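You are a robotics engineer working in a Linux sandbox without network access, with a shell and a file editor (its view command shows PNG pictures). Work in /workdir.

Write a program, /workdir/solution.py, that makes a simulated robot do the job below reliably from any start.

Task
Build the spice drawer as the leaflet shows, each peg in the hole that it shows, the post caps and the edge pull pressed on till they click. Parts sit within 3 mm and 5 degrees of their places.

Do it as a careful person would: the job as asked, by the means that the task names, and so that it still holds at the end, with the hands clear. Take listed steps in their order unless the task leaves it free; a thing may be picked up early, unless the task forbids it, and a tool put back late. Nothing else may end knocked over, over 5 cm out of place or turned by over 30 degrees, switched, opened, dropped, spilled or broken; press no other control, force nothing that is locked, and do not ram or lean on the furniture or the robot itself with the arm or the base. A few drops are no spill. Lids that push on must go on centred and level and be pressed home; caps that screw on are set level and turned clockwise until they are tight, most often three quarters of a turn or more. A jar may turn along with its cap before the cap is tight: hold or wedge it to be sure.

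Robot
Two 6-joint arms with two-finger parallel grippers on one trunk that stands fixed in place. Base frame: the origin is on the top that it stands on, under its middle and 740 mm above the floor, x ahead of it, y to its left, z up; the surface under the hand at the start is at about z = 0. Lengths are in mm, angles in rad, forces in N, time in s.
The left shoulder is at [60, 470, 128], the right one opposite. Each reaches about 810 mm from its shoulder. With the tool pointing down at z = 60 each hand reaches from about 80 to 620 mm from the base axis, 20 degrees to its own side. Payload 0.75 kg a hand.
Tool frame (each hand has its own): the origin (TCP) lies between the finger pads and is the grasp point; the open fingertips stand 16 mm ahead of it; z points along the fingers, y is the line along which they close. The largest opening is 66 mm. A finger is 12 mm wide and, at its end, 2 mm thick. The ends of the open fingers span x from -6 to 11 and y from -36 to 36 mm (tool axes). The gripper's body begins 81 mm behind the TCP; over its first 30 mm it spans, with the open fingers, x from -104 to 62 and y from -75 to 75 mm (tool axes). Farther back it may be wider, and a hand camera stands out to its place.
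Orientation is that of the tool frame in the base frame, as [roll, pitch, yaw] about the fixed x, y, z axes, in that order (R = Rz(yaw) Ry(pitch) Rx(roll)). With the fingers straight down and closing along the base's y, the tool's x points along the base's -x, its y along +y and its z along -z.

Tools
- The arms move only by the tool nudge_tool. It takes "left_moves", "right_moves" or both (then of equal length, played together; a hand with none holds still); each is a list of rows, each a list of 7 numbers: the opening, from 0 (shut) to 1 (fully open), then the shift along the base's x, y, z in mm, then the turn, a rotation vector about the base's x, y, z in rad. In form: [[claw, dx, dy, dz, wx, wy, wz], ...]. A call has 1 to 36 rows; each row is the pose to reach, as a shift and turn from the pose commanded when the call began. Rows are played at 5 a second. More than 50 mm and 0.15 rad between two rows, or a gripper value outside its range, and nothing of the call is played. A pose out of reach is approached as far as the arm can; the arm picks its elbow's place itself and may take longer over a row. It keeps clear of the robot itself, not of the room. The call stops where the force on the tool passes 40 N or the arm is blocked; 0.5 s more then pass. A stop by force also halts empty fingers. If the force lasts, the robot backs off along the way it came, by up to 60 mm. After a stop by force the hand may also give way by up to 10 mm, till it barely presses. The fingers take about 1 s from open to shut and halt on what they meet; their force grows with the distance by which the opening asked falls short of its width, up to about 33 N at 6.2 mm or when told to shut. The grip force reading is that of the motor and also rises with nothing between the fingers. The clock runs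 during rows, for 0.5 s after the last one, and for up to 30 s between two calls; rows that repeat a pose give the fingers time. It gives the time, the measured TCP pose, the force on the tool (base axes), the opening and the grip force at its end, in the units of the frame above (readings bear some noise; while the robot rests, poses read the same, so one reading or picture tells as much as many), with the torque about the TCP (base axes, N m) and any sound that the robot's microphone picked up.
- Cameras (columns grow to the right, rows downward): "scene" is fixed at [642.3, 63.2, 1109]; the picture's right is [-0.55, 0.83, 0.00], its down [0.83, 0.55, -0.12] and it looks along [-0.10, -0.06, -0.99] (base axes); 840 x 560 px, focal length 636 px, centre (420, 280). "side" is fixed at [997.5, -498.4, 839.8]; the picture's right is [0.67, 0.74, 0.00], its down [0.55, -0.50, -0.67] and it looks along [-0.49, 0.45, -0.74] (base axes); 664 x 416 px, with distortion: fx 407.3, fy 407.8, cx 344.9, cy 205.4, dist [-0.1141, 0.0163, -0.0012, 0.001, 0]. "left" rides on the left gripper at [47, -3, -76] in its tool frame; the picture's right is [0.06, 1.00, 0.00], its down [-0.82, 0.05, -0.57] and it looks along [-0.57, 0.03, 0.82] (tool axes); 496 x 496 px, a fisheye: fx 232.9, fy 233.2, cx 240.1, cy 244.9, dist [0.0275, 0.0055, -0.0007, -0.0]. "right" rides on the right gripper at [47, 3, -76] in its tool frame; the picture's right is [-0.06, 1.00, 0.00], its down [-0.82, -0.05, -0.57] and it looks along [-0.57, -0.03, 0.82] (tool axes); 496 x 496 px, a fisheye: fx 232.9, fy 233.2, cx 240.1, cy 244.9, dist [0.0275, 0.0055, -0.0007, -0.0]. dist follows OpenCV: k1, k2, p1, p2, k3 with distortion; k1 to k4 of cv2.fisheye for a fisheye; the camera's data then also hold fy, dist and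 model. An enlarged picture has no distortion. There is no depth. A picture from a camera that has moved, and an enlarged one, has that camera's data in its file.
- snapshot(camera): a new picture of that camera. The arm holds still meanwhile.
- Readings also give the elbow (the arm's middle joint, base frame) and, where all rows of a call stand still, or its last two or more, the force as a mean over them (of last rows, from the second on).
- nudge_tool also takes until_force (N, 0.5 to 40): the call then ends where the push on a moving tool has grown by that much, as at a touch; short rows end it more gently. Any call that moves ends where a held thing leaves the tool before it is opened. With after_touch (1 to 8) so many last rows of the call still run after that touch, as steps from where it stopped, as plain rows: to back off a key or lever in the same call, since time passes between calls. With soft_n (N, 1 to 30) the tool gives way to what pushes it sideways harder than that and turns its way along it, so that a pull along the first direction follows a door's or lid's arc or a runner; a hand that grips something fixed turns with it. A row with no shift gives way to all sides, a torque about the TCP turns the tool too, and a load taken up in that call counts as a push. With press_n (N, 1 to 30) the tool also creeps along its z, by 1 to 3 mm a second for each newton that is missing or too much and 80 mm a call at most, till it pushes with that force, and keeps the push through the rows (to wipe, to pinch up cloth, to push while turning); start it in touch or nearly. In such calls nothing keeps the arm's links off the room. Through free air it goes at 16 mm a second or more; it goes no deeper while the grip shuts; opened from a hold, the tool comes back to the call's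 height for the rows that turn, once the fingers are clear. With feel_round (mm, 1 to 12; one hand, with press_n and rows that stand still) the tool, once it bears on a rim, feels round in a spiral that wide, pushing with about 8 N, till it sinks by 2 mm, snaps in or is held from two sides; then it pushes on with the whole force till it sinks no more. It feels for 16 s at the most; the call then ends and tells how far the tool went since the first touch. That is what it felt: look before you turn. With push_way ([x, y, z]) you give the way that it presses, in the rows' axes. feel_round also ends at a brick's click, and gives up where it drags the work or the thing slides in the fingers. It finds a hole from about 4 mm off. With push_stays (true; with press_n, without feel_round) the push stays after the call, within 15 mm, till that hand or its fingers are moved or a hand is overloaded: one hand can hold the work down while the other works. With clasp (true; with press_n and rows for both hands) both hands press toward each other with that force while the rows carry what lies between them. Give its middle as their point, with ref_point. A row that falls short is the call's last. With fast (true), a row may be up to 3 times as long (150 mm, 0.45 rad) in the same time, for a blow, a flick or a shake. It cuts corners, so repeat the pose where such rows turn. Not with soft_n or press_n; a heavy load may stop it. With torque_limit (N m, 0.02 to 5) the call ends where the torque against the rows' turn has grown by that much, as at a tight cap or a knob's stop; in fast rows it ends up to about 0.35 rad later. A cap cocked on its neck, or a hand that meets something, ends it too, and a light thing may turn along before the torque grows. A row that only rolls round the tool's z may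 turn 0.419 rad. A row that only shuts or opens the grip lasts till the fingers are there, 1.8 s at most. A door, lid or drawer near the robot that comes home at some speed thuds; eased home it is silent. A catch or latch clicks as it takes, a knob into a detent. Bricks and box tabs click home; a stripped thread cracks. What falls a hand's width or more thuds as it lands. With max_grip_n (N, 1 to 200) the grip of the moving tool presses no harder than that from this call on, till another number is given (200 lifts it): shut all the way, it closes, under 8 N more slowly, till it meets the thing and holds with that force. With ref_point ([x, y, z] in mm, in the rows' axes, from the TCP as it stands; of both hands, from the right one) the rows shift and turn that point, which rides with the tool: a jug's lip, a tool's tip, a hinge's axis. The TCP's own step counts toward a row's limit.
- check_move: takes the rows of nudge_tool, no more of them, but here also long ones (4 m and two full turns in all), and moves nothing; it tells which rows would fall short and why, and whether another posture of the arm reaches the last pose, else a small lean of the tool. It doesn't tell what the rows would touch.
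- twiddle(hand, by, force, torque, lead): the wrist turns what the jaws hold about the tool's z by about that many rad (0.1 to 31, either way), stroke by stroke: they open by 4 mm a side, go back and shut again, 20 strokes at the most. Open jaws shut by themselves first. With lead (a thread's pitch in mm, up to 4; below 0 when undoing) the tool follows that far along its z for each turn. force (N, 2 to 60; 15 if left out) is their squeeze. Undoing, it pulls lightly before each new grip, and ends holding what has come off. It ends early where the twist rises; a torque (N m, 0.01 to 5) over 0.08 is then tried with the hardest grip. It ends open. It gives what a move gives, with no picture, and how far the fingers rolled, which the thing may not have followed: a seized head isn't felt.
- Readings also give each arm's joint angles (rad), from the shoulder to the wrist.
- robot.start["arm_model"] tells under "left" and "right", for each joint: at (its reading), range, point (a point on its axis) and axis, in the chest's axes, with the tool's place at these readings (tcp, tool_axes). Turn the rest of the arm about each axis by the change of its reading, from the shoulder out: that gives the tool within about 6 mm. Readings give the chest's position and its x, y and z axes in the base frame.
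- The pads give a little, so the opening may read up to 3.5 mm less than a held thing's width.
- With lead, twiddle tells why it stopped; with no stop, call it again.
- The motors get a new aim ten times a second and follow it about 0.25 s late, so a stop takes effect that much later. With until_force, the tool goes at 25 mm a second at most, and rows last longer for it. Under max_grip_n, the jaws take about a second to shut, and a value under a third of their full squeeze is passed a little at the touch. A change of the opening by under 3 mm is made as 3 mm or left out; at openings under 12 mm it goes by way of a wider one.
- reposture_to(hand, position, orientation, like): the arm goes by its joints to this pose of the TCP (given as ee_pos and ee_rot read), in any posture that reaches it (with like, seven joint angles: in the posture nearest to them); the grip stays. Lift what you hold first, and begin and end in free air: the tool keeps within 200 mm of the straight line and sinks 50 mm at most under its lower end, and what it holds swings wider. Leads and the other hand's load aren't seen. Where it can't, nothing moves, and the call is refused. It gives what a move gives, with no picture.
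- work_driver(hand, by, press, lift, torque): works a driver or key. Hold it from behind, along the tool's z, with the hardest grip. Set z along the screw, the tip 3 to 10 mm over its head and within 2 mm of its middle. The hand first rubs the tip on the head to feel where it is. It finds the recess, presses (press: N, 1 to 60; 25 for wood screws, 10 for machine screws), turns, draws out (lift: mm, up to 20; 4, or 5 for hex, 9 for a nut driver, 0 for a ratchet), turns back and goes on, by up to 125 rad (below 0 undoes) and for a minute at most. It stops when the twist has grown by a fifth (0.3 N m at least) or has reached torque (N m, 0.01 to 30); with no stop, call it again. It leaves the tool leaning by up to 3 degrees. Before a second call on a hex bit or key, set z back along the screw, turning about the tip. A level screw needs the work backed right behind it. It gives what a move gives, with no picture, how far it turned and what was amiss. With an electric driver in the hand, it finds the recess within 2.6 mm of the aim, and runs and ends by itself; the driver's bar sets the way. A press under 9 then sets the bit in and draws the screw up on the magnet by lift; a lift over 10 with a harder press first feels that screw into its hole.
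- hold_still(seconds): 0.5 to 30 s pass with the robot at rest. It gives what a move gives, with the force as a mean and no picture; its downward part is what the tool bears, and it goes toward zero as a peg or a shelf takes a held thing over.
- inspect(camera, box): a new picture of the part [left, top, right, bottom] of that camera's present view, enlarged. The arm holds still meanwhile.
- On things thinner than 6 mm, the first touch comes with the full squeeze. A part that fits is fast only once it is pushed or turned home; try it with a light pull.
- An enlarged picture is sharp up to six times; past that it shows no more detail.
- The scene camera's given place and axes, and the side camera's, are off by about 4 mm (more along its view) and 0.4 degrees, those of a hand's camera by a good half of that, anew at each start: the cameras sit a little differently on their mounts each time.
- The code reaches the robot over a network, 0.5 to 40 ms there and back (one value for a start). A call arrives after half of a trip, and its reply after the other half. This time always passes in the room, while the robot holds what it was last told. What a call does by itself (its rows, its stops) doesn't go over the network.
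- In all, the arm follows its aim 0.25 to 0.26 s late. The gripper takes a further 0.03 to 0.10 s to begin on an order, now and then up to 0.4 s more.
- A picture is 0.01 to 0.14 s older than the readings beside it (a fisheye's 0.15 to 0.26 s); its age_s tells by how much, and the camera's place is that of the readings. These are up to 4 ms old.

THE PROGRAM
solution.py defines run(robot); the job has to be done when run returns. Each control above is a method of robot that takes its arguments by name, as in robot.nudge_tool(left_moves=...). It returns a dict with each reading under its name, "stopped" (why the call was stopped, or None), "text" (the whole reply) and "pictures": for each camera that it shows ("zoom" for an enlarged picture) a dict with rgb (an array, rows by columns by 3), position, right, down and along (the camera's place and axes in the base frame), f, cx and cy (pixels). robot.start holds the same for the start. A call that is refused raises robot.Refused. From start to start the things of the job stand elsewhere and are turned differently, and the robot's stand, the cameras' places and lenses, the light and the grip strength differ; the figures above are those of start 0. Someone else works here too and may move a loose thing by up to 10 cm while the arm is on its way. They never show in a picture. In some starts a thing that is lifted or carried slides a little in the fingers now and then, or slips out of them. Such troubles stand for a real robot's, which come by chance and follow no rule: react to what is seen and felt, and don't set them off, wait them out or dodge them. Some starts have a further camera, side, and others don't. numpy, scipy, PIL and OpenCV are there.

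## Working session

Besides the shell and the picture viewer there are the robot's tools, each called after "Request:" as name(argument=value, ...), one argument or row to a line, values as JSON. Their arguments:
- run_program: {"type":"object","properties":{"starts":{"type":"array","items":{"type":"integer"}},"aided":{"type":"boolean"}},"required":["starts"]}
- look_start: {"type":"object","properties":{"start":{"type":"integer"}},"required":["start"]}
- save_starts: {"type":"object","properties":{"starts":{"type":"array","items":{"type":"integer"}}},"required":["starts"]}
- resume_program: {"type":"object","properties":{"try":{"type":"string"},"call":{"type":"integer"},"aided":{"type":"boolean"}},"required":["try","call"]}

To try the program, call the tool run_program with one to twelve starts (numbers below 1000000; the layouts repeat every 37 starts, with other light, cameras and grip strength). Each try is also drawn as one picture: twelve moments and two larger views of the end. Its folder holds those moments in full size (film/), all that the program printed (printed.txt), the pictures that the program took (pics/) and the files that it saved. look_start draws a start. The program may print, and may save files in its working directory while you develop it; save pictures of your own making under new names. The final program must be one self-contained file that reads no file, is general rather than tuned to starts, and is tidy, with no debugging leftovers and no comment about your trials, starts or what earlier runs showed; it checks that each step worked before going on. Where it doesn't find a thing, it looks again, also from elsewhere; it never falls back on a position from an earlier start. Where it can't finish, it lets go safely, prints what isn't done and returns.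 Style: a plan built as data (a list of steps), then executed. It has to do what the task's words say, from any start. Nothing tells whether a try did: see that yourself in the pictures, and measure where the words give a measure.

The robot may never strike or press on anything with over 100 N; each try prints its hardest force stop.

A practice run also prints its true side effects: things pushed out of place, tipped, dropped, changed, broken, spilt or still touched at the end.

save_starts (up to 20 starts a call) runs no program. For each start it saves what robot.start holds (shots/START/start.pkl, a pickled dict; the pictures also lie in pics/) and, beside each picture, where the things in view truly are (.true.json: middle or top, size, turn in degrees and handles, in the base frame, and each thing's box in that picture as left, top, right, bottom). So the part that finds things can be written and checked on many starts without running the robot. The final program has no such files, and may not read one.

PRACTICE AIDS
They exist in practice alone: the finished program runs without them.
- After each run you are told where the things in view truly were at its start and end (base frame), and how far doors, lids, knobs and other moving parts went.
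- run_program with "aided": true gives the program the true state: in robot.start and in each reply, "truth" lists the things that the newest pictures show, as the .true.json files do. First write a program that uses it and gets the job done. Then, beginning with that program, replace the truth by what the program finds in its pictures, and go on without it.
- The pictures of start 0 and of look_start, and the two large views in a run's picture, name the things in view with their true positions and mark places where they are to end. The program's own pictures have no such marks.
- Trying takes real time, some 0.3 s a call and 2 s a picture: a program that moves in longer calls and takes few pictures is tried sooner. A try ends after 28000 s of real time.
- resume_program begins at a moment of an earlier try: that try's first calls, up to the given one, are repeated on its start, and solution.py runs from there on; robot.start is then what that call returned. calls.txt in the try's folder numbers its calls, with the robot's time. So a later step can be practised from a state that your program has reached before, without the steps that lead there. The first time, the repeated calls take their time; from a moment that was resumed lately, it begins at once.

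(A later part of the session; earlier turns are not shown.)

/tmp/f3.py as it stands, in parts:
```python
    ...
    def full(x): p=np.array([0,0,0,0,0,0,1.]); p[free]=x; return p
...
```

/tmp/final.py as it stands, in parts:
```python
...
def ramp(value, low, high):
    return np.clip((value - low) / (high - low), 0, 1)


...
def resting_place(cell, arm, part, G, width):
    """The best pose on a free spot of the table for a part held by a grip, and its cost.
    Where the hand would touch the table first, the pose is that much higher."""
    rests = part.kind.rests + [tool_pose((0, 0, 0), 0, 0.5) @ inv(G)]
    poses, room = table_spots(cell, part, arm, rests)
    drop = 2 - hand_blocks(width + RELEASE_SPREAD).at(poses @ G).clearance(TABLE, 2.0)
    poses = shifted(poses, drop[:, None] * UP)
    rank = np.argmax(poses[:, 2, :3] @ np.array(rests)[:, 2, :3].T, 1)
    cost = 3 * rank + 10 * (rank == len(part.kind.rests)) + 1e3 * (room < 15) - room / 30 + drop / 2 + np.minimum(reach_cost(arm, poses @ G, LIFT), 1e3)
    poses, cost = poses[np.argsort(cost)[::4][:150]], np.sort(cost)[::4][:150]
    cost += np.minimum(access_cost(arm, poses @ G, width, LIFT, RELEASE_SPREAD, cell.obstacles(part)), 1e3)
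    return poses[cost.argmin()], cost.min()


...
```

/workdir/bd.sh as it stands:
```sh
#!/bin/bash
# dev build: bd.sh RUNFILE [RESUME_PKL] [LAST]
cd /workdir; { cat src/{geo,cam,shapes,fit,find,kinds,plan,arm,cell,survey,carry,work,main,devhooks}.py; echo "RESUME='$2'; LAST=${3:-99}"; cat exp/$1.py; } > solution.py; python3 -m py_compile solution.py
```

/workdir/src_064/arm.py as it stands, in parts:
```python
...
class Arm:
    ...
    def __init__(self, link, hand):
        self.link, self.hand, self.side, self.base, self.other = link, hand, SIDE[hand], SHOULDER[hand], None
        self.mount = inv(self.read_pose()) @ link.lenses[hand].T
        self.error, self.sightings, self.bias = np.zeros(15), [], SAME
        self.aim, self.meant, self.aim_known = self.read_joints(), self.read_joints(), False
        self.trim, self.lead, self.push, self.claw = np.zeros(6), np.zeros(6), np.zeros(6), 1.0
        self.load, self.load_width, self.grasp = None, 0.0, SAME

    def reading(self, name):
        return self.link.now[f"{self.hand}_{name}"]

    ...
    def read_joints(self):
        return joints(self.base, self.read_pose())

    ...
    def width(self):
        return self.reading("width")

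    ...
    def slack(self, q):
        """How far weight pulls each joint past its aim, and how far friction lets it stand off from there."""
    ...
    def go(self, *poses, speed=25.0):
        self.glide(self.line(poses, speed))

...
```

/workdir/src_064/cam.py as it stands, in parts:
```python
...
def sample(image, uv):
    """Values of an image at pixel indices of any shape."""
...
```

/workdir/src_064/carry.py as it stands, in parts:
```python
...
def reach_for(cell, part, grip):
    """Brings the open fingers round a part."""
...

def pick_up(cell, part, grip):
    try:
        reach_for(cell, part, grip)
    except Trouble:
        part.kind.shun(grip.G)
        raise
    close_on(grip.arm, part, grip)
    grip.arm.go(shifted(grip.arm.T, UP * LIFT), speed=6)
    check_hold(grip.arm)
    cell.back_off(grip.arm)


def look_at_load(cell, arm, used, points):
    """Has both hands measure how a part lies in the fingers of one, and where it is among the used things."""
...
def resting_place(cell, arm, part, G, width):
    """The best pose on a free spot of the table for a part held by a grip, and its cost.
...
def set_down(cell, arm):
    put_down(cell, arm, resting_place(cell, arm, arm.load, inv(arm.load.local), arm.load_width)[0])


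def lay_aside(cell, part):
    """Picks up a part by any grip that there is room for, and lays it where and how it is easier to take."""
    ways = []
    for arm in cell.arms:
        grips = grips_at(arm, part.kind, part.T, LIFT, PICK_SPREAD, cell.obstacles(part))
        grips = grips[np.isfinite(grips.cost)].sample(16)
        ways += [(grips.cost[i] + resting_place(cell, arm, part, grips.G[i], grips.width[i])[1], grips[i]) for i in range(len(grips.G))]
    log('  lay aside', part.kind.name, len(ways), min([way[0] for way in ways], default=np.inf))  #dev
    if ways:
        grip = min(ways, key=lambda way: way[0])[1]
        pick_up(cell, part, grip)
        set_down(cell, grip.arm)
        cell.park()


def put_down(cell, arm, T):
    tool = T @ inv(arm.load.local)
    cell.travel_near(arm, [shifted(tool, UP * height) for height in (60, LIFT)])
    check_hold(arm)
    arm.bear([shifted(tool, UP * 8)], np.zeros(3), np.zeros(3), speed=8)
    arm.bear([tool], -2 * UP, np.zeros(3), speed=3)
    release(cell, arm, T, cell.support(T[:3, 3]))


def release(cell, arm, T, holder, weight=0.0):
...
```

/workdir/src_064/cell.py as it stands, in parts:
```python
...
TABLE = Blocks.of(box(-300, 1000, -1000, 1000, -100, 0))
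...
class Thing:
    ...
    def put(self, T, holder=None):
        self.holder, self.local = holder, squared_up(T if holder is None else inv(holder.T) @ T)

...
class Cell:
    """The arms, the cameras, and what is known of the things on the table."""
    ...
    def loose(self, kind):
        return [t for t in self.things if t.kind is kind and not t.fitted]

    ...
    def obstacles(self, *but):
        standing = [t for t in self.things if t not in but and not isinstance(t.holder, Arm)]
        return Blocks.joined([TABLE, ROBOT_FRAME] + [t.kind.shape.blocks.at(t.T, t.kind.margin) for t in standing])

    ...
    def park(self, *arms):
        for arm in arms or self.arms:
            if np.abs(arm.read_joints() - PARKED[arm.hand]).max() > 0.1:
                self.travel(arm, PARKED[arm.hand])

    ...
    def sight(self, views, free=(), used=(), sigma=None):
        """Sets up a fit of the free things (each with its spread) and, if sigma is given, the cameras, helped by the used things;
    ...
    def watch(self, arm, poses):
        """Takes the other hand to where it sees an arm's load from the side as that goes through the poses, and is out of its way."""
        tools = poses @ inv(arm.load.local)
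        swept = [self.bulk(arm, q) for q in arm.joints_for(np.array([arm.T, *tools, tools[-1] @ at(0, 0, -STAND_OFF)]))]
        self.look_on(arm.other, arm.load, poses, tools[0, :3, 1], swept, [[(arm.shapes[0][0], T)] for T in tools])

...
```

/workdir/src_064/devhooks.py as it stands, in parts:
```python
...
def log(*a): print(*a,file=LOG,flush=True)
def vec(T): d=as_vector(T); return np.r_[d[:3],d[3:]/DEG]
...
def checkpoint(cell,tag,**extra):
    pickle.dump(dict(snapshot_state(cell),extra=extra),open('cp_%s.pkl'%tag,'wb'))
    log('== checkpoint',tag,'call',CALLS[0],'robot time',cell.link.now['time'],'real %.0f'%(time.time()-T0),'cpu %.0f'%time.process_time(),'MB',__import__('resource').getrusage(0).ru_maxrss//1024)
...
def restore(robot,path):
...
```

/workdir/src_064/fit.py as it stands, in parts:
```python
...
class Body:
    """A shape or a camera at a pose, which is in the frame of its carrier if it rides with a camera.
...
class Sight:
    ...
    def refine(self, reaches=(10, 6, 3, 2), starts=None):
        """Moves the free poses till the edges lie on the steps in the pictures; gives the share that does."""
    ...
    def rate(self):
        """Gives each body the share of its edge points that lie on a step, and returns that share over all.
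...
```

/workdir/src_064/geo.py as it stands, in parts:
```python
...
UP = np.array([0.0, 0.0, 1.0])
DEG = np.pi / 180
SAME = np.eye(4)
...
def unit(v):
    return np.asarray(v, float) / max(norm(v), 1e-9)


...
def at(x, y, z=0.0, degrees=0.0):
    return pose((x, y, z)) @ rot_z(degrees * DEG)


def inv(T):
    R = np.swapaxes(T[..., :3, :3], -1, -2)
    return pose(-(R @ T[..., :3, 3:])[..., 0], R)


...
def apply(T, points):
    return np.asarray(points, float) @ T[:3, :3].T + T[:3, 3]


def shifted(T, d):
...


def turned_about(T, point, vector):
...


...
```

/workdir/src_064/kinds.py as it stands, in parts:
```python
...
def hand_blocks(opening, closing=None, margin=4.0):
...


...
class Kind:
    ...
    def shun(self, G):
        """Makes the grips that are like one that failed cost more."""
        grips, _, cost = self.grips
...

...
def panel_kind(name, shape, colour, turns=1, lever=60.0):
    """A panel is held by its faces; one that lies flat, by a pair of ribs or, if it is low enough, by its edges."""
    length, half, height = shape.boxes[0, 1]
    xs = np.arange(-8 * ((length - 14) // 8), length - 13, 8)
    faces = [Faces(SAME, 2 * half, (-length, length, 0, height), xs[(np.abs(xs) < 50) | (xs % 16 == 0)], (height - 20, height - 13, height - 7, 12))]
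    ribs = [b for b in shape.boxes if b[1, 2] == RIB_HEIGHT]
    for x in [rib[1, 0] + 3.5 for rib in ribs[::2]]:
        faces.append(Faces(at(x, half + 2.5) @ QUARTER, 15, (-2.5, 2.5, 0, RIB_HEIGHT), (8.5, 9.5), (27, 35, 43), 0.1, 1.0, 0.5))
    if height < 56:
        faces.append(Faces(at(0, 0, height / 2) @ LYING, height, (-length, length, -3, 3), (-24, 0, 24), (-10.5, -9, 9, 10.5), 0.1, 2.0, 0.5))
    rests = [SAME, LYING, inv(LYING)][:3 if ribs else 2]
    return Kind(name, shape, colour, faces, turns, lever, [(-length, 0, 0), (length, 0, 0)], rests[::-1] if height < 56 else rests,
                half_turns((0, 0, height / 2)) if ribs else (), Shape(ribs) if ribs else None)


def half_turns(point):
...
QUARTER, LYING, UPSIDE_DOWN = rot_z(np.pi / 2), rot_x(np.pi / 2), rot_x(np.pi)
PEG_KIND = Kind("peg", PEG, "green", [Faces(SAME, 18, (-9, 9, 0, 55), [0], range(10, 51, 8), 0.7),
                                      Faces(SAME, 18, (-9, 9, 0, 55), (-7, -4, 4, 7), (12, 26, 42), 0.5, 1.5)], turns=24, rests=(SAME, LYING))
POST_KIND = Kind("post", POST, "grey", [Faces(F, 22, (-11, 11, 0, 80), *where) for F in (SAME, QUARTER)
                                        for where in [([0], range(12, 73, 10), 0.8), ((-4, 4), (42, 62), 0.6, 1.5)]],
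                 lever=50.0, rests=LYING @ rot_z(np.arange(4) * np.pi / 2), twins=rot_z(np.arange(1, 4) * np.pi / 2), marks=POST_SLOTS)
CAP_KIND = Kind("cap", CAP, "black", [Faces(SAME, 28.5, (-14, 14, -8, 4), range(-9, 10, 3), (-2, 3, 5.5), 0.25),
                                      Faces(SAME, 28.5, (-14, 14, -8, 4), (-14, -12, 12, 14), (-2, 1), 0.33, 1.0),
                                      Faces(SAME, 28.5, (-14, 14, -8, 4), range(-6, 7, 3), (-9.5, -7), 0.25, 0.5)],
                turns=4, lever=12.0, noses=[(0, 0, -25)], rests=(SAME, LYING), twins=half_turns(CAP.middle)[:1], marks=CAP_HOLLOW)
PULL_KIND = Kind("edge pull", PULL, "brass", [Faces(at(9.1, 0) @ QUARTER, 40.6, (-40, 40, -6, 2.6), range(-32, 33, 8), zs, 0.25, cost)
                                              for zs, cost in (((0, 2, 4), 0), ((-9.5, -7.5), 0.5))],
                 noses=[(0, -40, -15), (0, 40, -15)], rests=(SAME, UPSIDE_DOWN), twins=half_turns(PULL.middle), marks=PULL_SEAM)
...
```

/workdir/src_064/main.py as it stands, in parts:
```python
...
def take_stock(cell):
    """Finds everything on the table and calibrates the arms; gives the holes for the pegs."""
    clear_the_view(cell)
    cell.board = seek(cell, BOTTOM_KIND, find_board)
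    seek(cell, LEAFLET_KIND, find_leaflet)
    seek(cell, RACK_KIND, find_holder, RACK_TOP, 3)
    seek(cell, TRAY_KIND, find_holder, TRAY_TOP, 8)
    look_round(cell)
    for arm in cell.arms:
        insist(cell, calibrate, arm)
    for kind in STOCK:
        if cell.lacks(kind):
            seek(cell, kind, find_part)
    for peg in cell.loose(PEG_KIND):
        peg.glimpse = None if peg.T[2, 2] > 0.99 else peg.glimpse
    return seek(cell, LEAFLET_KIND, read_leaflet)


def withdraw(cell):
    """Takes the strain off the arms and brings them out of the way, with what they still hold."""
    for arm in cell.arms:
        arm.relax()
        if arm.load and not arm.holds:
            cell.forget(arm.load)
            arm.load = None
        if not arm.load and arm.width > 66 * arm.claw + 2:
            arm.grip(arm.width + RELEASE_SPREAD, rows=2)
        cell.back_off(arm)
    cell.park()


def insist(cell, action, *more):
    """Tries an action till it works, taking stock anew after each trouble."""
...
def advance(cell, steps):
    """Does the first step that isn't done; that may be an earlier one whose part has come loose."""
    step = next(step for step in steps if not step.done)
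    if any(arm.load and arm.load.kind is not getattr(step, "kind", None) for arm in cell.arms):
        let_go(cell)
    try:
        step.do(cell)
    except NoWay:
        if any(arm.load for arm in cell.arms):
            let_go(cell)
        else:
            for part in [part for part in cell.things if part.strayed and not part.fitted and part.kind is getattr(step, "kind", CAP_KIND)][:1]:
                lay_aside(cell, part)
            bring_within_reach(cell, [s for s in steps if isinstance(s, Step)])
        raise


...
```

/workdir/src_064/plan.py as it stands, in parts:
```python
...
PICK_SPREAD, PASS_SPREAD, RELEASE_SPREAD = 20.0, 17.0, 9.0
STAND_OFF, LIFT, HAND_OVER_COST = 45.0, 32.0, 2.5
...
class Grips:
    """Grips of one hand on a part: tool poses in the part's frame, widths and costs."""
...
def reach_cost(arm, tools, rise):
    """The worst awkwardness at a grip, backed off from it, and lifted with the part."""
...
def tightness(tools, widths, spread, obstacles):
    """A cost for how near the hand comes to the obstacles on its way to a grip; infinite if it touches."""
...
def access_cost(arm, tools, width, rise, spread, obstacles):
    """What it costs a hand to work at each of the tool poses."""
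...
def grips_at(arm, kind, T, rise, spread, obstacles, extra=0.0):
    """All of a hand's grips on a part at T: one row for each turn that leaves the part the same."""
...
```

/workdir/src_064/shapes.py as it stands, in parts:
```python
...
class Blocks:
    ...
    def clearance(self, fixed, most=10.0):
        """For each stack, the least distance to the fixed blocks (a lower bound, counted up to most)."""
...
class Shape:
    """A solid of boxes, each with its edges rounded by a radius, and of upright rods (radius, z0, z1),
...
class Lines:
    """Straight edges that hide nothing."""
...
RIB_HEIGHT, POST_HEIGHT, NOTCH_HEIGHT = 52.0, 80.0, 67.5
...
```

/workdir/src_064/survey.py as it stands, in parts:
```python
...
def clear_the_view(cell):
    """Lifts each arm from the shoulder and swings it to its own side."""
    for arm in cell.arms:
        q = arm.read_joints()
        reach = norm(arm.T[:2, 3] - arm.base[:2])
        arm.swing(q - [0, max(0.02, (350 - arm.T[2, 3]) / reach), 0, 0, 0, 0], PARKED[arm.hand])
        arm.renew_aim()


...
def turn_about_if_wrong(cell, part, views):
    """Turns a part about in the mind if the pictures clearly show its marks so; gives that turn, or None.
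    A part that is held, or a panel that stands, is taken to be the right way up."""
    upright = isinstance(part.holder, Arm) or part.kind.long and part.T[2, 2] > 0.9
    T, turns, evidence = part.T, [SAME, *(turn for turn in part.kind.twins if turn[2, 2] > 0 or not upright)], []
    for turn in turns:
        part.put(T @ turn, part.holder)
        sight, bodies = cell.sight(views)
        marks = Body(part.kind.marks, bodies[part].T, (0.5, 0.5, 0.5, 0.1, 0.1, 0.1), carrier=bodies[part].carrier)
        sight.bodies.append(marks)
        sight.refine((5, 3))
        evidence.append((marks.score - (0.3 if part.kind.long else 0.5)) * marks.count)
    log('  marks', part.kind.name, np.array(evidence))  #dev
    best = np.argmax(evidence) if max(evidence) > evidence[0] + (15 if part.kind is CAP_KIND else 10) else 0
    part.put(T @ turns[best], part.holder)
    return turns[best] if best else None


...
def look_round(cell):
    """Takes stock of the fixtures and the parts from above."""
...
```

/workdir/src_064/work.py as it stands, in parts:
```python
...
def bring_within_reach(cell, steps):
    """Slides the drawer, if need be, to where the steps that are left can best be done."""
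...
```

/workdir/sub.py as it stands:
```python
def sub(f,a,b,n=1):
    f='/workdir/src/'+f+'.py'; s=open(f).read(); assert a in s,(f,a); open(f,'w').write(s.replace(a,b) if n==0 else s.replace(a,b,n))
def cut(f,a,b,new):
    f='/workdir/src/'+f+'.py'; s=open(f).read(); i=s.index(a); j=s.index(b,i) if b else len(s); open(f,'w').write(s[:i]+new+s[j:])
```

```bash
cd /workdir && cat > e1.py <<'E'
from sub import *
sub('kinds','''                half_turns((0, 0, height / 2)) if ribs else (), Shape(ribs) if ribs else None)''',
'''                half_turns((0, 0, shape.middle[2])) if ribs else (), Lines(rib_edges) if ribs else None)''')
sub('kinds','''    rests = [SAME, LYING, inv(LYING)][:3 if ribs else 2]
''','''    rests = [SAME, LYING, inv(LYING)][:3 if ribs else 2]
    rib_edges = [[(x, y, z) for z in (1, RIB_HEIGHT - 1)] for rib in ribs for x in rib[:, 0] + (-0.05, 0.05) for y in rib[:, 1] + 0.05]
''')
sub('survey','''        sight, bodies = cell.sight(views)
        marks = Body(part.kind.marks, bodies[part].T, (0.5, 0.5, 0.5, 0.1, 0.1, 0.1), carrier=bodies[part].carrier)
        sight.bodies.append(marks)
        sight.refine((5, 3))
        evidence.append((marks.score - (0.3 if part.kind.long else 0.5)) * marks.count)
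''','''        sight, bodies = cell.sight(views, {part: (1, 1, 1, 0.3, 0.3, 0.3)})
        sight.refine((5, 3))
        marks = Body(part.kind.marks, bodies[part].T, carrier=bodies[part].carrier)
        sight.bodies.append(marks)
        sight.rate()
        evidence.append((marks.score - (0.5 if part.kind in (CAP_KIND, PULL_KIND) else 0.3)) * marks.count)
''')
sub('survey','(15 if part.kind is CAP_KIND else 10)','(15 if part.kind in (CAP_KIND, POST_KIND) else 10)')
sub('survey','''    """Lifts each arm from the shoulder and swings it to its own side."""
    for arm in cell.arms:
''','''    """Draws each arm in if it is stretched, lifts it from the shoulder and swings it to its own side."""
    for arm in cell.arms:
        if arm.read_joints()[2] < 0.7:
            arm.go(shifted(arm.T, 50 * unit((arm.base - arm.T[:3, 3]) * (1, 1, 0))))
''')
sub('arm','''        self.aim, self.meant, self.aim_known = self.read_joints(), self.read_joints(), False
        self.trim, self.lead, self.push, self.claw = np.zeros(6), np.zeros(6), np.zeros(6), 1.0
        self.load, self.load_width, self.grasp = None, 0.0, SAME
''','''        self.trim, self.lead, self.push, self.claw = np.zeros(6), np.zeros(6), np.zeros(6), 1.0
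        self.load, self.load_width, self.grasp = None, 0.0, SAME
        self.meant = self.read_joints()
        self.aim, self.aim_known = self.meant - self.slack(self.meant)[0], False
''')
sub('main','''    clear_the_view(cell)
''','''    insist(cell, clear_the_view)
''')
sub('main','''                withdraw(cell)
                look_round(cell)
''','''                withdraw(cell)
            if attempt > 1 and cell.board:
                look_round(cell)
''')
cut('carry','def lay_aside','def put_down','''def lay_aside(cell, part):
    """Picks up a part by any grip that there is room for, and lays it where and how it is easier to take; says whether it could.
    If need be the fingers come askew to a small part, and swivel it as they close."""
    kind, ways = part.kind, []
    for angle in (0,) if kind.long else (0, 12, -12, 24, -24, 36, -36):
        T = turned_about(part.T, apply(part.T, kind.shape.middle), UP * angle * DEG)
        for arm in cell.arms:
            grips = grips_at(arm, kind, T, LIFT, PICK_SPREAD, cell.obstacles(part))
            grips = grips[np.isfinite(grips.cost)]
            if angle and len(grips.G):
                grips = grips[hand_blocks(grips.width.min() + PICK_SPREAD).at(T @ grips.G).clearance(kind.shape.blocks.at(part.T)) > 2]
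            grips = grips.sample(16)
            ways += [(grips.cost[i] + resting_place(cell, arm, part, grips.G[i], grips.width[i])[1], grips[i]) for i in range(len(grips.G))]
        log('  lay aside', kind.name, angle, len(ways), min([way[0] for way in ways], default=np.inf))  #dev
        if ways:
            grip = min(ways, key=lambda way: way[0])[1]
            pick_up(cell, part, grip, inv(part.T) @ T)
            set_down(cell, grip.arm)
            cell.park()
            return True
    return False


''')
sub('carry','''def pick_up(cell, part, grip):
    try:
        reach_for(cell, part, grip)
    except Trouble:
        part.kind.shun(grip.G)
        raise
''','''def pick_up(cell, part, grip, swivel=SAME):
    try:
        reach_for(cell, part, Grips(grip.arm, swivel @ grip.G, grip.width, grip.cost))
    except Trouble:
        part.kind.shun(grip.G)
        raise
    part.put(part.T @ swivel, part.holder)
''')
sub('main','''        else:
            for part in [part for part in cell.things if part.strayed and not part.fitted and part.kind is getattr(step, "kind", CAP_KIND)][:1]:
                lay_aside(cell, part)
            bring_within_reach(cell, [s for s in steps if isinstance(s, Step)])
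''','''        else:
            any(lay_aside(cell, part) for part in cell.loose(getattr(step, "kind", CAP_KIND)) if part.strayed)
            bring_within_reach(cell, [s for s in steps if isinstance(s, Step)])
''')
E
./py e1.py; cat exp/run.py; ls exp runs/064_start154/cp*; cat > t14.py <<'E'
from rp import *
cell,ex=restore(None,'runs/064_start154/cp_05.pkl')
for t in cell.things:
    if t.kind is PEG_KIND: print(t.fitted,t.strayed,t.T[:3,3],t.T[:3,2])
def pick_up(cell,part,grip,sw): print('pick',grip.arm.hand,grip.cost,(part.T@sw@grip.G)[:3,2:].T,vec(sw)); raise SystemExit
import time
try: print(any(lay_aside(cell,p) for p in cell.loose(PEG_KIND)))
finally: print(open('/tmp/devlog.txt').read(),time.process_time())
E
./py t14.py
```

```text
def run(robot):
    try:
        if RESUME: cell,extra=restore(robot,RESUME); holes,first=extra['holes'],extra['next']
        else:
            cell=Cell(robot); holes=take_stock(cell); first=0; checkpoint(cell,'00',holes=holes,next=0)
            log('holes',holes); log('things',*[(t.kind.name,apply(t.T,t.kind.shape.middle)) for t in cell.things if t.kind in (PEG_KIND,FRONT_KIND)])
        steps=plan(holes)
        for step in steps[:first]:
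            if isinstance(step,Step): step.part=min([t for t in cell.things if t.kind is step.kind and t.fitted],key=lambda t:gap(t.local,step.place)[0])
            else: step.done=True
        def first_undone(): return next((i for i,s in enumerate(steps) if not s.done),99)
        for _ in range(30):
            i=first_undone()
            if i>=LAST: break
            log('STEP',i,steps[i])
            insist(cell,advance,steps)
            checkpoint(cell,'%02d'%first_undone(),holes=holes,next=first_undone())
        print('reached',first_undone())
    except Exception: log(traceback.format_exc()); print(traceback.format_exc()[-300:])
    pickle.dump(MISSES,open('misses.pkl','wb'))
runs/064_start154/cp_00.pkl
runs/064_start154/cp_01.pkl
runs/064_start154/cp_02.pkl
runs/064_start154/cp_03.pkl
runs/064_start154/cp_04.pkl
runs/064_start154/cp_05.pkl

exp:
base.py
c1.py
drag.py
drop.py
e1.py
e2.py
e3.py
e4.py
e5.py
e6.py
e7.py
e8.py
e9.py
f1.py
f2.py
inject.py
p1.py
pop.py
probe.py
r1.py
r2.py
r3.py
r4.py
run.py
run2.py
s1.py
slide.py
topdrag.py
True True [528.4  63.5  22. ] [-0. -0.  1.]
True True [437.   40.2  22. ] [-0. -0.  1.]
True True [476.6   1.2  22. ] [-0. -0.  1.]
False True [654.7 144.3  10.2] [-0.6 -0.8 -0. ]
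False
  lay aside peg 0 0 inf
  lay aside peg 12 0 inf
  lay aside peg -12 0 inf
  lay aside peg 24 0 inf
  lay aside peg -24 0 inf
  lay aside peg 36 0 inf
  lay aside peg -36 0 inf
 5.776043748
```

```bash
cd /workdir && cat > t14.py <<'E'
from rp import *
cell,ex=restore(None,'runs/064_start154/cp_05.pkl')
part=cell.loose(PEG_KIND)[0]; kind=PEG_KIND; arm=cell.arms[0]
ob=cell.obstacles(part)
print([(t.kind.name,part.kind.shape.blocks.at(part.T).clearance(t.kind.shape.blocks.at(t.T),100.)) for t in cell.fixtures])
for angle in (0,24,-24,36,-36,48,-48):
    T=turned_about(part.T, apply(part.T, kind.shape.middle), UP * angle * DEG)
    G=(kind.turns[:,None]@kind.grips[0]).reshape(-1,4,4); tools=T@G; tools=tools[tools[:,2,2]<0.1]
    r=np.isfinite(reach_cost(arm,tools,LIFT)); tools=tools[r]
    if not len(tools): print(angle,0); continue
    w=np.full(len(tools),18.)
    t0=np.isfinite(tightness(tools,w,PICK_SPREAD,TABLE)); t1=np.isfinite(tightness(tools,w,PICK_SPREAD,ob))
    a=np.isfinite(access_cost(arm,tools,w,LIFT,PICK_SPREAD,ob))
    c=hand_blocks(38).at(tools).clearance(kind.shape.blocks.at(part.T))
    print(angle,len(tools),t0.sum(),t1.sum(),a.sum(),c[a].max(initial=-99),np.unique(np.arccos(-tools[t0,2,2]).round(1)))
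E
./py t14.py
```

```text
[('drawer bottom', array(1.5)), ('rack', array(100.)), ('tray', array(12.4))]
0 2812 0 0 0 -99.0 []
24 2840 0 0 0 -99.0 []
-24 3150 0 0 0 -99.0 []
36 3112 0 0 0 -99.0 []
-36 3570 34 0 0 -99.0 [0.7 0.8 0.9]
48 3734 34 0 0 -99.0 [0.6 0.8 0.9]
-48 4926 60 0 0 -99.0 [0.5 0.7 0.8 0.9]
```

```bash
cd /workdir && cat > exp/sw.py <<'E'

def run(robot):
    try:
        cell=Cell(robot); holes=take_stock(cell); checkpoint(cell,'00',holes=holes,next=0)
        for kind,angle in ((PEG_KIND,30),(POST_KIND,-24)):
            part=cell.loose(kind)[-1]; ways=[]
            rests=kind.rests; kind.rests=[rests[-1]]
            lay_aside(cell,part); kind.rests=rests
            look_round(cell); part=[t for t in cell.loose(kind) if t.holder is None][0]
            log('LIES',vec(part.T))
            T=turned_about(part.T, apply(part.T, kind.shape.middle), UP * angle * DEG)
            best=[]
            for arm in cell.arms:
                grips = grips_at(arm, kind, T, LIFT, PICK_SPREAD, cell.obstacles(part)); grips = grips[np.isfinite(grips.cost)]
                if len(grips.G): grips = grips[hand_blocks(grips.width.min() + PICK_SPREAD).at(T @ grips.G).clearance(kind.shape.blocks.at(part.T)) > 2]
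                log('GRIPS',len(grips.G))
                if len(grips.G): best.append(grips[grips.cost.argmin()])
            if not best: continue
            g=min(best,key=lambda g:g.cost); log('pitch',np.arccos(-(T@g.G)[2,2]))
            pick_up(cell,part,g,inv(part.T)@T)
            arm=g.arm; cell.watch(arm,part.T[None]); look_at_load(cell,arm,(),part.corners); cell.park(arm.other)
            set_down(cell,arm); cell.park(); look_round(cell)
    except Exception: log(traceback.format_exc()); print(traceback.format_exc()[-300:])
E
./bd.sh sw "" 99
```

```text
(no output)
```

Request:
run_program(
  starts=[160,2,32],
  aided=true,
)

```text
start 160: the program ran to its end; ended at 229 s after 149 calls; force stops 0; side effects: none; picture: runs/066_start160/film.png
truly, at the start (base frame, mm): drawer bottom middle [499.0, -3.0, 11.0], turned 90.0 degrees; corner post middle [410.0, 194.0, 52.0], turned 90.0 degrees; corner post middle [410.0, 248.0, 52.0], turned 90.0 degrees; corner post middle [410.0, 302.0, 52.0], turned 90.0 degrees; corner post middle [410.0, 356.0, 52.0], turned 90.0 degrees; jar peg middle [220.0, 316.0, 34.0], turned 98.0 degrees; jar peg middle [480.0, 248.0, 41.0], turned 90.0 degrees; jar peg middle [480.0, 302.0, 41.0], turned 90.0 degrees; jar peg middle [335.0, 393.0, 34.0], turned -130.0 degrees; short divider middle [625.0, -410.0, 36.0], turned 90.0 degrees; short divider middle [625.0, -260.0, 36.0], turned 90.0 degrees; long divider middle [572.0, -335.0, 36.0], turned 90.0 degrees; plain side panel middle [525.0, -335.0, 44.0], turned 90.0 degrees; ribbed side panel middle [477.0, -335.0, 44.0], turned 90.0 degrees; back panel middle [427.0, -335.0, 44.0], turned 90.0 degrees; oak front panel middle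 [372.0, -335.0, 44.0], turned 90.0 degrees
truly, at the end (base frame, mm): drawer bottom middle [499.0, -3.0, 11.0], turned 90.0 degrees; corner post middle [410.0, 194.0, 52.0], turned 90.0 degrees; corner post middle [410.0, 248.0, 52.0], turned 90.0 degrees; corner post middle [410.0, 302.0, 52.0], turned 90.0 degrees; corner post middle [422.0, 429.0, 11.0], turned 129.0 degrees; jar peg middle [609.0, 519.0, 9.0], turned -153.0 degrees; jar peg middle [480.0, 248.0, 41.0], turned 90.0 degrees; jar peg middle [480.0, 302.0, 41.0], turned 90.0 degrees; jar peg middle [259.0, 419.0, 34.0], turned -139.0 degrees; short divider middle [625.0, -410.0, 36.0], turned 90.0 degrees; short divider middle [625.0, -260.0, 36.0], turned 90.0 degrees; long divider middle [572.0, -335.0, 36.0], turned 90.0 degrees; plain side panel middle [525.0, -335.0, 44.0], turned 90.0 degrees; ribbed side panel middle [477.0, -335.0, 44.0], turned 90.0 degrees; back panel middle [427.0, -335.0, 44.0], turned 90.0 degrees; oak front panel middle [372.0, -335.0, 44.0], turned 90.0 degrees
rt, Grips(grip.arm, swivel @ grip.G, grip.width, grip.cost))
    ~~~~~~~~~^^^^^^^^^^^^^^^^^^^^^^^^^^^^^^^^^^^^^^^^^^^^^^^^^^^^^^^^^^^^^^^^^^^^^
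  File "solution.py", line 2013, in reach_for
    raise Trouble(f"the {part.kind.name} isn't where it was")
<run_path>.Trouble: the post isn't where it was

start 2: the program ran to its end; ended at 238 s after 151 calls; force stops 0; side effects: dr post3 is still touched; picture: runs/066_start2/film.png
truly, at the start (base frame, mm): drawer bottom middle [504.0, 0.0, 11.0], turned 94.0 degrees; corner post middle [410.0, 194.0, 52.0], turned 90.0 degrees; corner post middle [410.0, 248.0, 52.0], turned 90.0 degrees; corner post middle [410.0, 302.0, 52.0], turned 90.0 degrees; corner post middle [410.0, 356.0, 52.0], turned 90.0 degrees; jar peg middle [666.0, 59.0, 34.0], turned -40.0 degrees; jar peg middle [480.0, 248.0, 41.0], turned 90.0 degrees; jar peg middle [480.0, 302.0, 41.0], turned 90.0 degrees; jar peg middle [258.0, 272.0, 34.0], turned -9.0 degrees; short divider middle [625.0, -410.0, 36.0], turned 90.0 degrees; short divider middle [625.0, -260.0, 36.0], turned 90.0 degrees; long divider middle [572.0, -335.0, 36.0], turned 90.0 degrees; plain side panel middle [525.0, -335.0, 44.0], turned 90.0 degrees; ribbed side panel middle [477.0, -335.0, 44.0], turned 90.0 degrees; back panel middle [427.0, -335.0, 44.0], turned 90.0 degrees; oak front panel middle [372.0, -335.0, 44.0], turned 90.0 degrees
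truly, at the end (base frame, mm): drawer bottom middle [504.0, 0.0, 11.0], turned 94.0 degrees; corner post middle [410.0, 194.0, 52.0], turned 90.0 degrees; corner post middle [410.0, 248.0, 52.0], turned 90.0 degrees; corner post middle [410.0, 302.0, 52.0], turned 90.0 degrees; corner post middle [287.0, 488.0, 42.0], turned 37.0 degrees; jar peg middle [482.0, 520.0, 9.0], turned -151.0 degrees; jar peg middle [480.0, 248.0, 41.0], turned 90.0 degrees; jar peg middle [480.0, 302.0, 41.0], turned 90.0 degrees; jar peg middle [261.0, 384.0, 34.0], turned -34.0 degrees; short divider middle [625.0, -410.0, 36.0], turned 90.0 degrees; short divider middle [625.0, -260.0, 36.0], turned 90.0 degrees; long divider middle [572.0, -335.0, 36.0], turned 90.0 degrees; plain side panel middle [525.0, -335.0, 44.0], turned 90.0 degrees; ribbed side panel middle [477.0, -335.0, 44.0], turned 90.0 degrees; back panel middle [427.0, -335.0, 44.0], turned 90.0 degrees; oak front panel middle [372.0, -335.0, 44.0], turned 90.0 degrees
1496, in travel
    arm.swing(*self.clear_way(arm, arm.meant, goal), goal)
               ~~~~~~~~~~~~~~^^^^^^^^^^^^^^^^^^^^^^
  File "solution.py", line 1523, in clear_way
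    raise Trouble(f"there is no clear way for the {arm.hand} arm")
<run_path>.Trouble: there is no clear way for the right arm

start 32: the program ran to its end; ended at 148 s after 95 calls; force stops 0; side effects: dr peg0 is still touched; picture: runs/066_start32/film.png
truly, at the start (base frame, mm): drawer bottom middle [500.0, -38.0, 11.0], turned 89.0 degrees; corner post middle [410.0, 194.0, 52.0], turned 90.0 degrees; corner post middle [410.0, 248.0, 52.0], turned 90.0 degrees; corner post middle [410.0, 302.0, 52.0], turned 90.0 degrees; corner post middle [410.0, 356.0, 52.0], turned 90.0 degrees; jar peg middle [328.0, 379.0, 34.0], turned 44.0 degrees; jar peg middle [480.0, 248.0, 41.0], turned 90.0 degrees; jar peg middle [480.0, 302.0, 41.0], turned 90.0 degrees; jar peg middle [521.0, 476.0, 34.0], turned 142.0 degrees; short divider middle [625.0, -410.0, 36.0], turned 90.0 degrees; short divider middle [625.0, -260.0, 36.0], turned 90.0 degrees; long divider middle [572.0, -335.0, 36.0], turned 90.0 degrees; plain side panel middle [525.0, -335.0, 44.0], turned 90.0 degrees; ribbed side panel middle [478.0, -335.0, 44.0], turned 90.0 degrees; back panel middle [428.0, -335.0, 44.0], turned 90.0 degrees; oak front panel middle [372.0, -335.0, 44.0], turned 90.0 degrees
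truly, at the end (base frame, mm): drawer bottom middle [500.0, -38.0, 11.0], turned 89.0 degrees; corner post middle [410.0, 194.0, 52.0], turned 90.0 degrees; corner post middle [410.0, 248.0, 52.0], turned 90.0 degrees; corner post middle [410.0, 302.0, 52.0], turned 90.0 degrees; corner post middle [410.0, 356.0, 52.0], turned 90.0 degrees; jar peg middle [329.0, 379.0, 67.0], turned 43.0 degrees; jar peg middle [480.0, 248.0, 41.0], turned 90.0 degrees; jar peg middle [480.0, 302.0, 41.0], turned 90.0 degrees; jar peg middle [625.0, 529.0, 9.0], turned 0.0 degrees; short divider middle [625.0, -410.0, 36.0], turned 90.0 degrees; short divider middle [625.0, -260.0, 36.0], turned 90.0 degrees; long divider middle [572.0, -335.0, 36.0], turned 90.0 degrees; plain side panel middle [525.0, -335.0, 44.0], turned 90.0 degrees; ribbed side panel middle [478.0, -335.0, 44.0], turned 90.0 degrees; back panel middle [428.0, -335.0, 44.0], turned 90.0 degrees; oak front panel middle [372.0, -335.0, 44.0], turned 90.0 degrees
                                             ~~~~~~~~~~~~^^^^^^^^^^^^^^^^^^^^^^^^^^
  File "solution.py", line 2043, in look_at_load
    raise (NoWay if before < SEEN else Trouble)(f"the {part.kind.name} can't be made out in the fingers")
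<run_path>.Trouble: the peg can't be made out in the fingers
```

```bash
cd /workdir; for s in 160 2 32; do echo "=== $s"; head -4 runs/066_start$s/log.txt | cut -c1-160; sed -n '/checkpoint 00/,$p' runs/066_start$s/log.txt | grep -v "follow\|fit scene\|above\|^  File\|^    " | cut -c1-230 | head -34; done
```

```text
=== 160
  #1 fit scene 0.91/306 [308.    9.7   1.7  -0.7 -30.   -2.1]
  #2 fit scene 0.64/334 [312.3   4.6  -2.6   0.8 -30.4  -7.9]
  #3 fit scene 0.65/2222 [ 527.9 -332.2    9.     0.     0.    -0. ]
  #4 fit scene 0.76/1516 [512.6 278.3  19.    0.   -0.    0.1]
== checkpoint 00 call 56 robot time 81.3 real 95 cpu 23 MB 209
  lay aside peg 0 16 10.676172916666665
  #29 hand l peg 0.62/268 [-1.1 -1.   0.  -0.1 -0.2 -0. ] err[ 1.6  1.4 -0.9] caml [-0.5  0.3  0.3 -0.   0.1 -0.1]
  #30 hand l peg 0.67/284 [-0.4 -0.3  0.  -0.1  0.   0. ] err[ 1.3  1.1 -0.9] caml [ 0.4 -0.  -0.2 -0.1 -0.1 -0.1]
  closed l 16.5 off [ 1.3  0.1 -1.3  0.   0.3 -0.2] F 32.9
  travel l [ 0.2  0.6  1.2 -0.5  1.2  1.4] tries 26 short 0.0 [19.6 30. ]
LIES [337.3 396.7  11.2   0.1   0.    8.3]
GRIPS 8512
GRIPS 0
pitch 0.0023326223590224185
  #37 hand l peg 0.65/224 [-0.1 -0.2  0.   0.3  0.3 -0. ] err[ 2.4  3.4 -0.9] caml [-0.9  1.9  1.1 -0.1  0.2  0.1]
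  #38 hand l peg 0.67/240 [-0.1 -0.   0.  -0.2  0.5 -0. ] err[ 2.6  3.5 -0.8] caml [-0.2  0.1 -1.   0.1 -0.  -0.1]
  closed l 16.5 off [-0.9 -1.2 -1.9  0.2 -0.2  0. ] F 32.9
  watch 7.4 [   0.9 -342.6   74. ] y [-0.6  0.8  0. ]
  #39 hand l r peg 0.62/496 [-0.9  0.2  2.1 -0.5 -0.8  0. ] err[1.6 2.4 2.1]
  lay aside post 0 16 2.938129423850845
  #50 hand l drawer 0.58/17 post 0.81/550 [ 0.4 -0.3  0.   0.3  0.6 -0.4] err[3.1 2.9 0.2] caml [ 1.7 -0.1 -0.9  0.  -0.2 -0. ]
  #51 hand l drawer 0.50/14 post 0.80/530 [-0.5 -0.1  0.1 -0.1  0.1 -1.3] err[2.7 2.8 0.3] caml [ 0.3 -0.6  1.3  0.1  0.1 -0.1]
  closed l 21.0 off [-0.1 -0.1  0.3  0.1 -0.1  0.3] F 32.5
LIES [342.3 499.7  13.6 -23.3  87.8  23.3]
GRIPS 4
GRIPS 0
pitch 0.00109098976428868
  #58 hand l post 0.77/881 [-0.5  2.3 -0.1 -0.3 -1.   0.2] err[1.6 3.4 2.5] caml [-0.8  2.  -1.  -0.3  0.6  0.2]
  #59 hand l post 0.01/896 [-0.1  0.3 -0.  -0.  -0.   0.1] err[-51.5  89.7   2.4] caml [-0.4 -0.8  1.6  0.  -0.2 -0.3]
Traceback (most recent call last):
<run_path>.Trouble: the post isn't where it was

=== 2
  #1 fit scene 0.91/481 [292.9  18.3   5.6   0.7 -30.3   1.9]
  #2 fit scene 0.52/429 [287.5  12.2   0.2   0.5 -30.6  -2.8]
  #3 fit scene 0.70/2000 [ 526.7 -337.     9.     0.     0.     0. ]
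  #4 fit scene 0.83/1372 [511.  273.4  19.    0.    0.    0. ]
== checkpoint 00 call 54 robot time 81.0 real 93 cpu 23 MB 202
  lay aside peg 0 16 5.889548365481353
  #27 hand l drawer 0.93/297 peg 0.81/250 [ 0.9 -1.2  0.1  0.   0.6  0. ] err[ 2.3 -2.3 -0.7] caml [ 0.4 -0.7 -0.1  0.  -0.1  0.1]
  #28 hand l drawer 0.94/249 peg 0.85/251 [-0.   0.1  0.1 -0.1  0.2  0. ] err[ 2.3 -2.2 -0.7] caml [ 0.   0.1 -0.2  0.   0.1 -0. ]
  closed l 16.6 off [ 1.  -0.6 -0.4 -0.1 -0.2 -0.1] F 30.5
   miss l [-0.1 -0.7  4.7] [ -2. -10.   7.  -1.  -7.  -0.]
LIES [257.9 270.6  11.2   0.2   0.1  -3.6]
GRIPS 2674
GRIPS 0
pitch 0.39352324975497494
  #38 hand l drawer 0.97/54 peg 0.67/194 [ 0.2 -0.4 -0.   0.2 -0.   0. ] err[ 0.2 -2.  -0.9] caml [ 0.4  0.5 -0.8  0.2 -0.2 -0.1]
  #39 hand l drawer 0.85/3 peg 0.70/172 [ 0.1  0.4  0.   0.2 -0.  -0. ] err[ 0.2 -1.7 -0.9] caml [ 0.2 -0.7  0.6 -0.  -0.1 -0. ]
  closed l 16.6 off [-0.7 -0.8 -0.8  0.3  0.1 -0.2] F 30.9
  watch 4.7 [ 135.4 -240.1   57.4] y [-0.8  0.6  0. ]
  #40 hand l r peg 0.57/497 [-1.1  0.3  2.6  0.2  2.3  0. ] err[ 0.  -2.9  1.7]
  lay aside post 0 16 6.870511303704087
  #47 hand l drawer 0.71/18 post 0.88/564 [ 1.6 -0.4  0.  -0.2 -0.2 -0.5] err[ 2.3 -1.7  0.2] caml [-0.6  0.3  0.   0.   0.  -0.2]
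  #48 hand l drawer 0.65/16 post 0.84/526 [-0.4  0.   0.1  0.1  0.5 -0. ] err[ 2.1 -1.7  0.3] caml [-0.1 -0.9 -0.5 -0.2 -0.2  0.1]
  closed l 21.0 off [ 0.2  1.  -0.3  0.1 -0.1 -0.1] F 30.9
LIES [259.2 498.2  18.2  22.5  87.9 -22.5]
GRIPS 8
GRIPS 0
pitch 0.13051689968628688
  #55 hand l post 0.88/598 [-0.8  1.6 -0.1  0.   0.6  0.2] err[ 0.5 -3.2  7.1] caml [ 0.2  3.  -5.  -0.4 -0.  -0. ]
  #56 hand l post 0.92/620 [-0.5  0.8 -0.2  0.3  0.4 -0. ] err[ 0.  -2.3  6.9] caml [-0.1  0.3  0.  -0.3  0.   0. ]
  closed l 21.0 off [ 0.8  1.5  0.2 -0.3 -0.3  0.2] F 30.6
  watch 108.0 [-169.4 -298.9   74.3] y [-0.8 -0.6  0. ]
  travel r [ 1.6  1.   1.  -1.9  0.6 -1.1] tries 121 short 0.0 [ 30.  -75.1]
Traceback (most recent call last):
<run_path>.Trouble: there is no clear way for the right arm

=== 32
  #1 fit scene 0.93/358 [290.7  -0.4   6.3  -1.6 -30.   -4.7]
  #2 fit scene 0.52/408 [296.4   5.5   0.5  -2.3 -31.1   0.6]
  #3 fit scene 0.69/2225 [ 523.1 -343.7    9.    -0.     0.     0.2]
  #4 fit scene 0.77/1441 [505.4 266.8  19.   -0.   -0.    0.1]
== checkpoint 00 call 53 robot time 77.5 real 88 cpu 20 MB 212
  lay aside peg 0 16 2.9214460182656796
  #26 hand l drawer 0.84/60 peg 0.79/254 [ 0.2 -2.7  0.6  0.7 -0.5 -0. ] err[ -5.5 -11.6  -0.3] caml [ 1.4 -0.2  2.  -0.1 -0.2 -0. ]
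  #27 hand l drawer 0.78/47 peg 0.80/241 [-1.2  1.1  0.4 -1.1  0.6  0. ] err[ -6.5 -10.1   0.2] caml [-1.4  0.1 -0.4 -0.1  0.1  0. ]
  closed l 16.5 off [-0.2  0.3 -1.   0.   0.  -0.1] F 32.6
LIES [322.5 370.   11.2  -0.2   0.2   0.8]
GRIPS 7970
GRIPS 0
pitch 0.004596710772558887
  #34 hand l peg 0.67/222 [ 0.6  0.3 -0.   0.1  0.5 -0. ] err[-4.6 -8.6 -0.9] caml [-0.1  1.  -1.3  0.2 -0.1  0. ]
  #35 hand l peg 0.70/246 [ 0.2 -0.  -0.  -0.3  0.1 -0. ] err[-4.3 -8.5 -0.9] caml [-0.1  0.   0.3  0.  -0.  -0. ]
  closed l 16.5 off [-0.8 -0.8 -1.2  0.3  0.1 -0.5] F 32.9
  watch 6.6 [  84.2 -333.8   72.5] y [-0.5  0.9  0. ]
  #36 hand l r peg 0.43/523 [-0.8 -0.   1.  -0.1  0.5  0. ] err[-4.5 -9.   1.1]
Traceback (most recent call last):
<run_path>.Trouble: the peg can't be made out in the fingers
```

```bash
cd /workdir && cat endm.py; ./py endm.py 064; grep -c TROUBLE runs/064*/log.txt; grep -h "TROUBLE\|SNAG" runs/06[04]*/log.txt | sed 's/call.*//' | sort | uniq -c | sort -rn
```

```text
import sys,glob,os,cv2,numpy as np,json
ims=[]
for r in sorted(p for a in sys.argv[1:] for p in glob.glob('runs/%s*'%a)):
    z=sorted((int(os.path.basename(p).split('_')[0]),p) for p in glob.glob(r+'/pics/*.png'))
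    tail=[]
    for n,p in z[::-1]:
        if json.load(open(p[:-3]+'json'))['position'][2]<800: break
        if 'zoom' in p: tail.append(p)
    im=cv2.imread(tail[-1] if tail else z[-1][1]); s=400/max(im.shape[:2]); im=cv2.resize(im,None,fx=s,fy=s,interpolation=cv2.INTER_AREA)
    im=(255*(im/255.)**.75).astype(np.uint8)
    im=np.pad(im[:280],((0,280-min(280,im.shape[0])),(0,400-im.shape[1]),(0,0))); cv2.putText(im,r.split('start')[1],(5,20),0,.7,(0,0,255),2); ims.append(im)
ims+=[ims[0]*0]*(-len(ims)%4)
cv2.imwrite('v/end.jpg',np.vstack([np.hstack(ims[i:i+4]) for i in range(0,len(ims),4)]),[1,88])
runs/064_start150/log.txt:1
runs/064_start151/log.txt:10
runs/064_start152/log.txt:1
runs/064_start153/log.txt:3
runs/064_start154/log.txt:11
runs/064_start155/log.txt:1
runs/064_start156/log.txt:0
runs/064_start157/log.txt:0
runs/064_start158/log.txt:1
runs/064_start159/log.txt:0
runs/064_start160/log.txt:0
runs/064_start161/log.txt:1
     23 SNAG the edge pull didn't slip over its seat 
     15 TROUBLE things aren't where they were 
      8 TROUBLE there is no way to get the peg to its place 
      8 TROUBLE there is no way to get the cap to its place 
      7 TROUBLE the post wasn't found 
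      7 TROUBLE the edge pull didn't slip over its seat 
      4 TROUBLE the drawer bottom slipped from between the fingertips 
      4 TROUBLE the arms met something as they took hold of the drawer bottom 
      3 TROUBLE the cap isn't where it was 
      2 TROUBLE the oak front panel lies the other way round 
      2 SNAG the cap slipped off its seat 
      1 TROUBLE there is no way to get the oak front panel to its place 
      1 TROUBLE there is no clear way for the right arm 
      1 TROUBLE the short divider isn't where it was 
      1 TROUBLE the short divider didn't stay in its place 
      1 TROUBLE the edge pull can't be fitted as it lies in the fingers 
      1 TROUBLE a move of the right arm was cut short (stopped in row 22 (right hand): the held thing left the tool; the commanded pose is now the measured one) 
      1 SNAG the long divider didn't go home 
      1 SNAG the long divider didn't find its way in 
```

View /workdir/v/end.jpg

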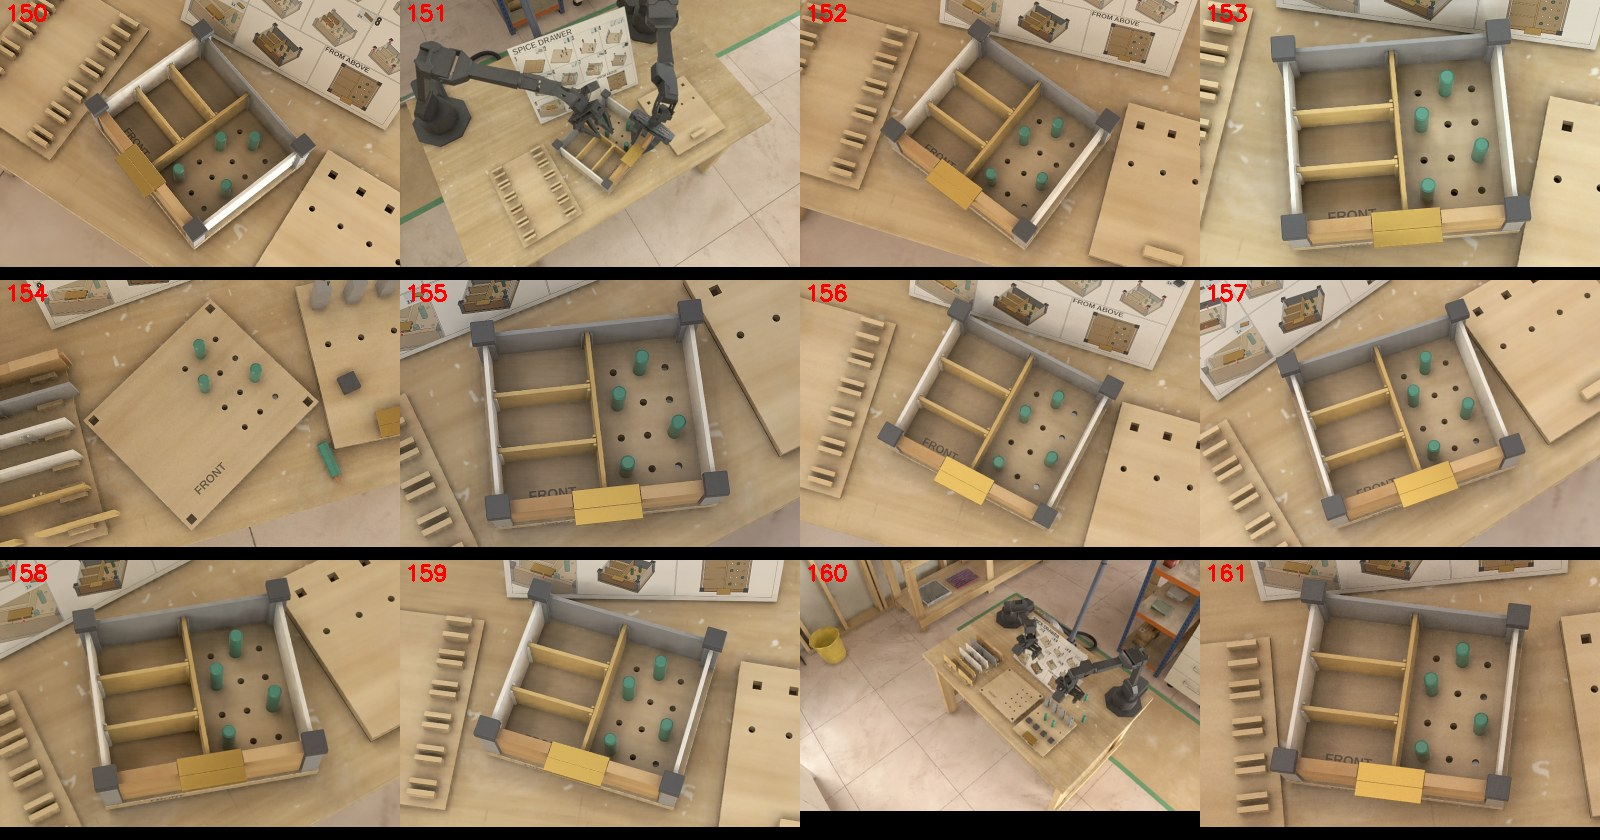

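```bash
cd /workdir && grep -h "^holes" runs/0[56]*/log.txt | sort | uniq -c; cat > e1.py <<'E'
from sub import *
sub('carry','''    cost = 3 * rank + 10 * (rank == len(part.kind.rests)) + 1e3 * (room < 15) - room / 30 + drop / 2 + np.minimum(reach_cost(arm, poses @ G, LIFT), 1e3)
''','''    near_edge = ramp((np.abs(poses[:, :2, 3]) - (560, 420)).max(1), 0, 80)
    cost = 3 * rank + 10 * (rank == len(part.kind.rests)) + 1e3 * (room < 15) - room / 30 + drop / 2 + 2 * near_edge
    cost += np.minimum(reach_cost(arm, poses @ G, LIFT), 1e3)
''')
E
./py e1.py; ./py final.py /tmp/final.py; wc /tmp/final.py; ./bd.sh run "" 99; cp -r src src_067
```

```text
     47 holes [(-66, 64), (-22, 30), (22, 98), (66, 30)]
undefined set()
unused {'_', 'run'}
unused attrs set()
  local unused read_leaflet {'view'}
  local unused edges {'eye'}
  local unused hides {'eye'}
  local unused shun {'cost'}
2806 lines; longest 158 over 140: 28
  2806  18246 141607 /tmp/final.py
```

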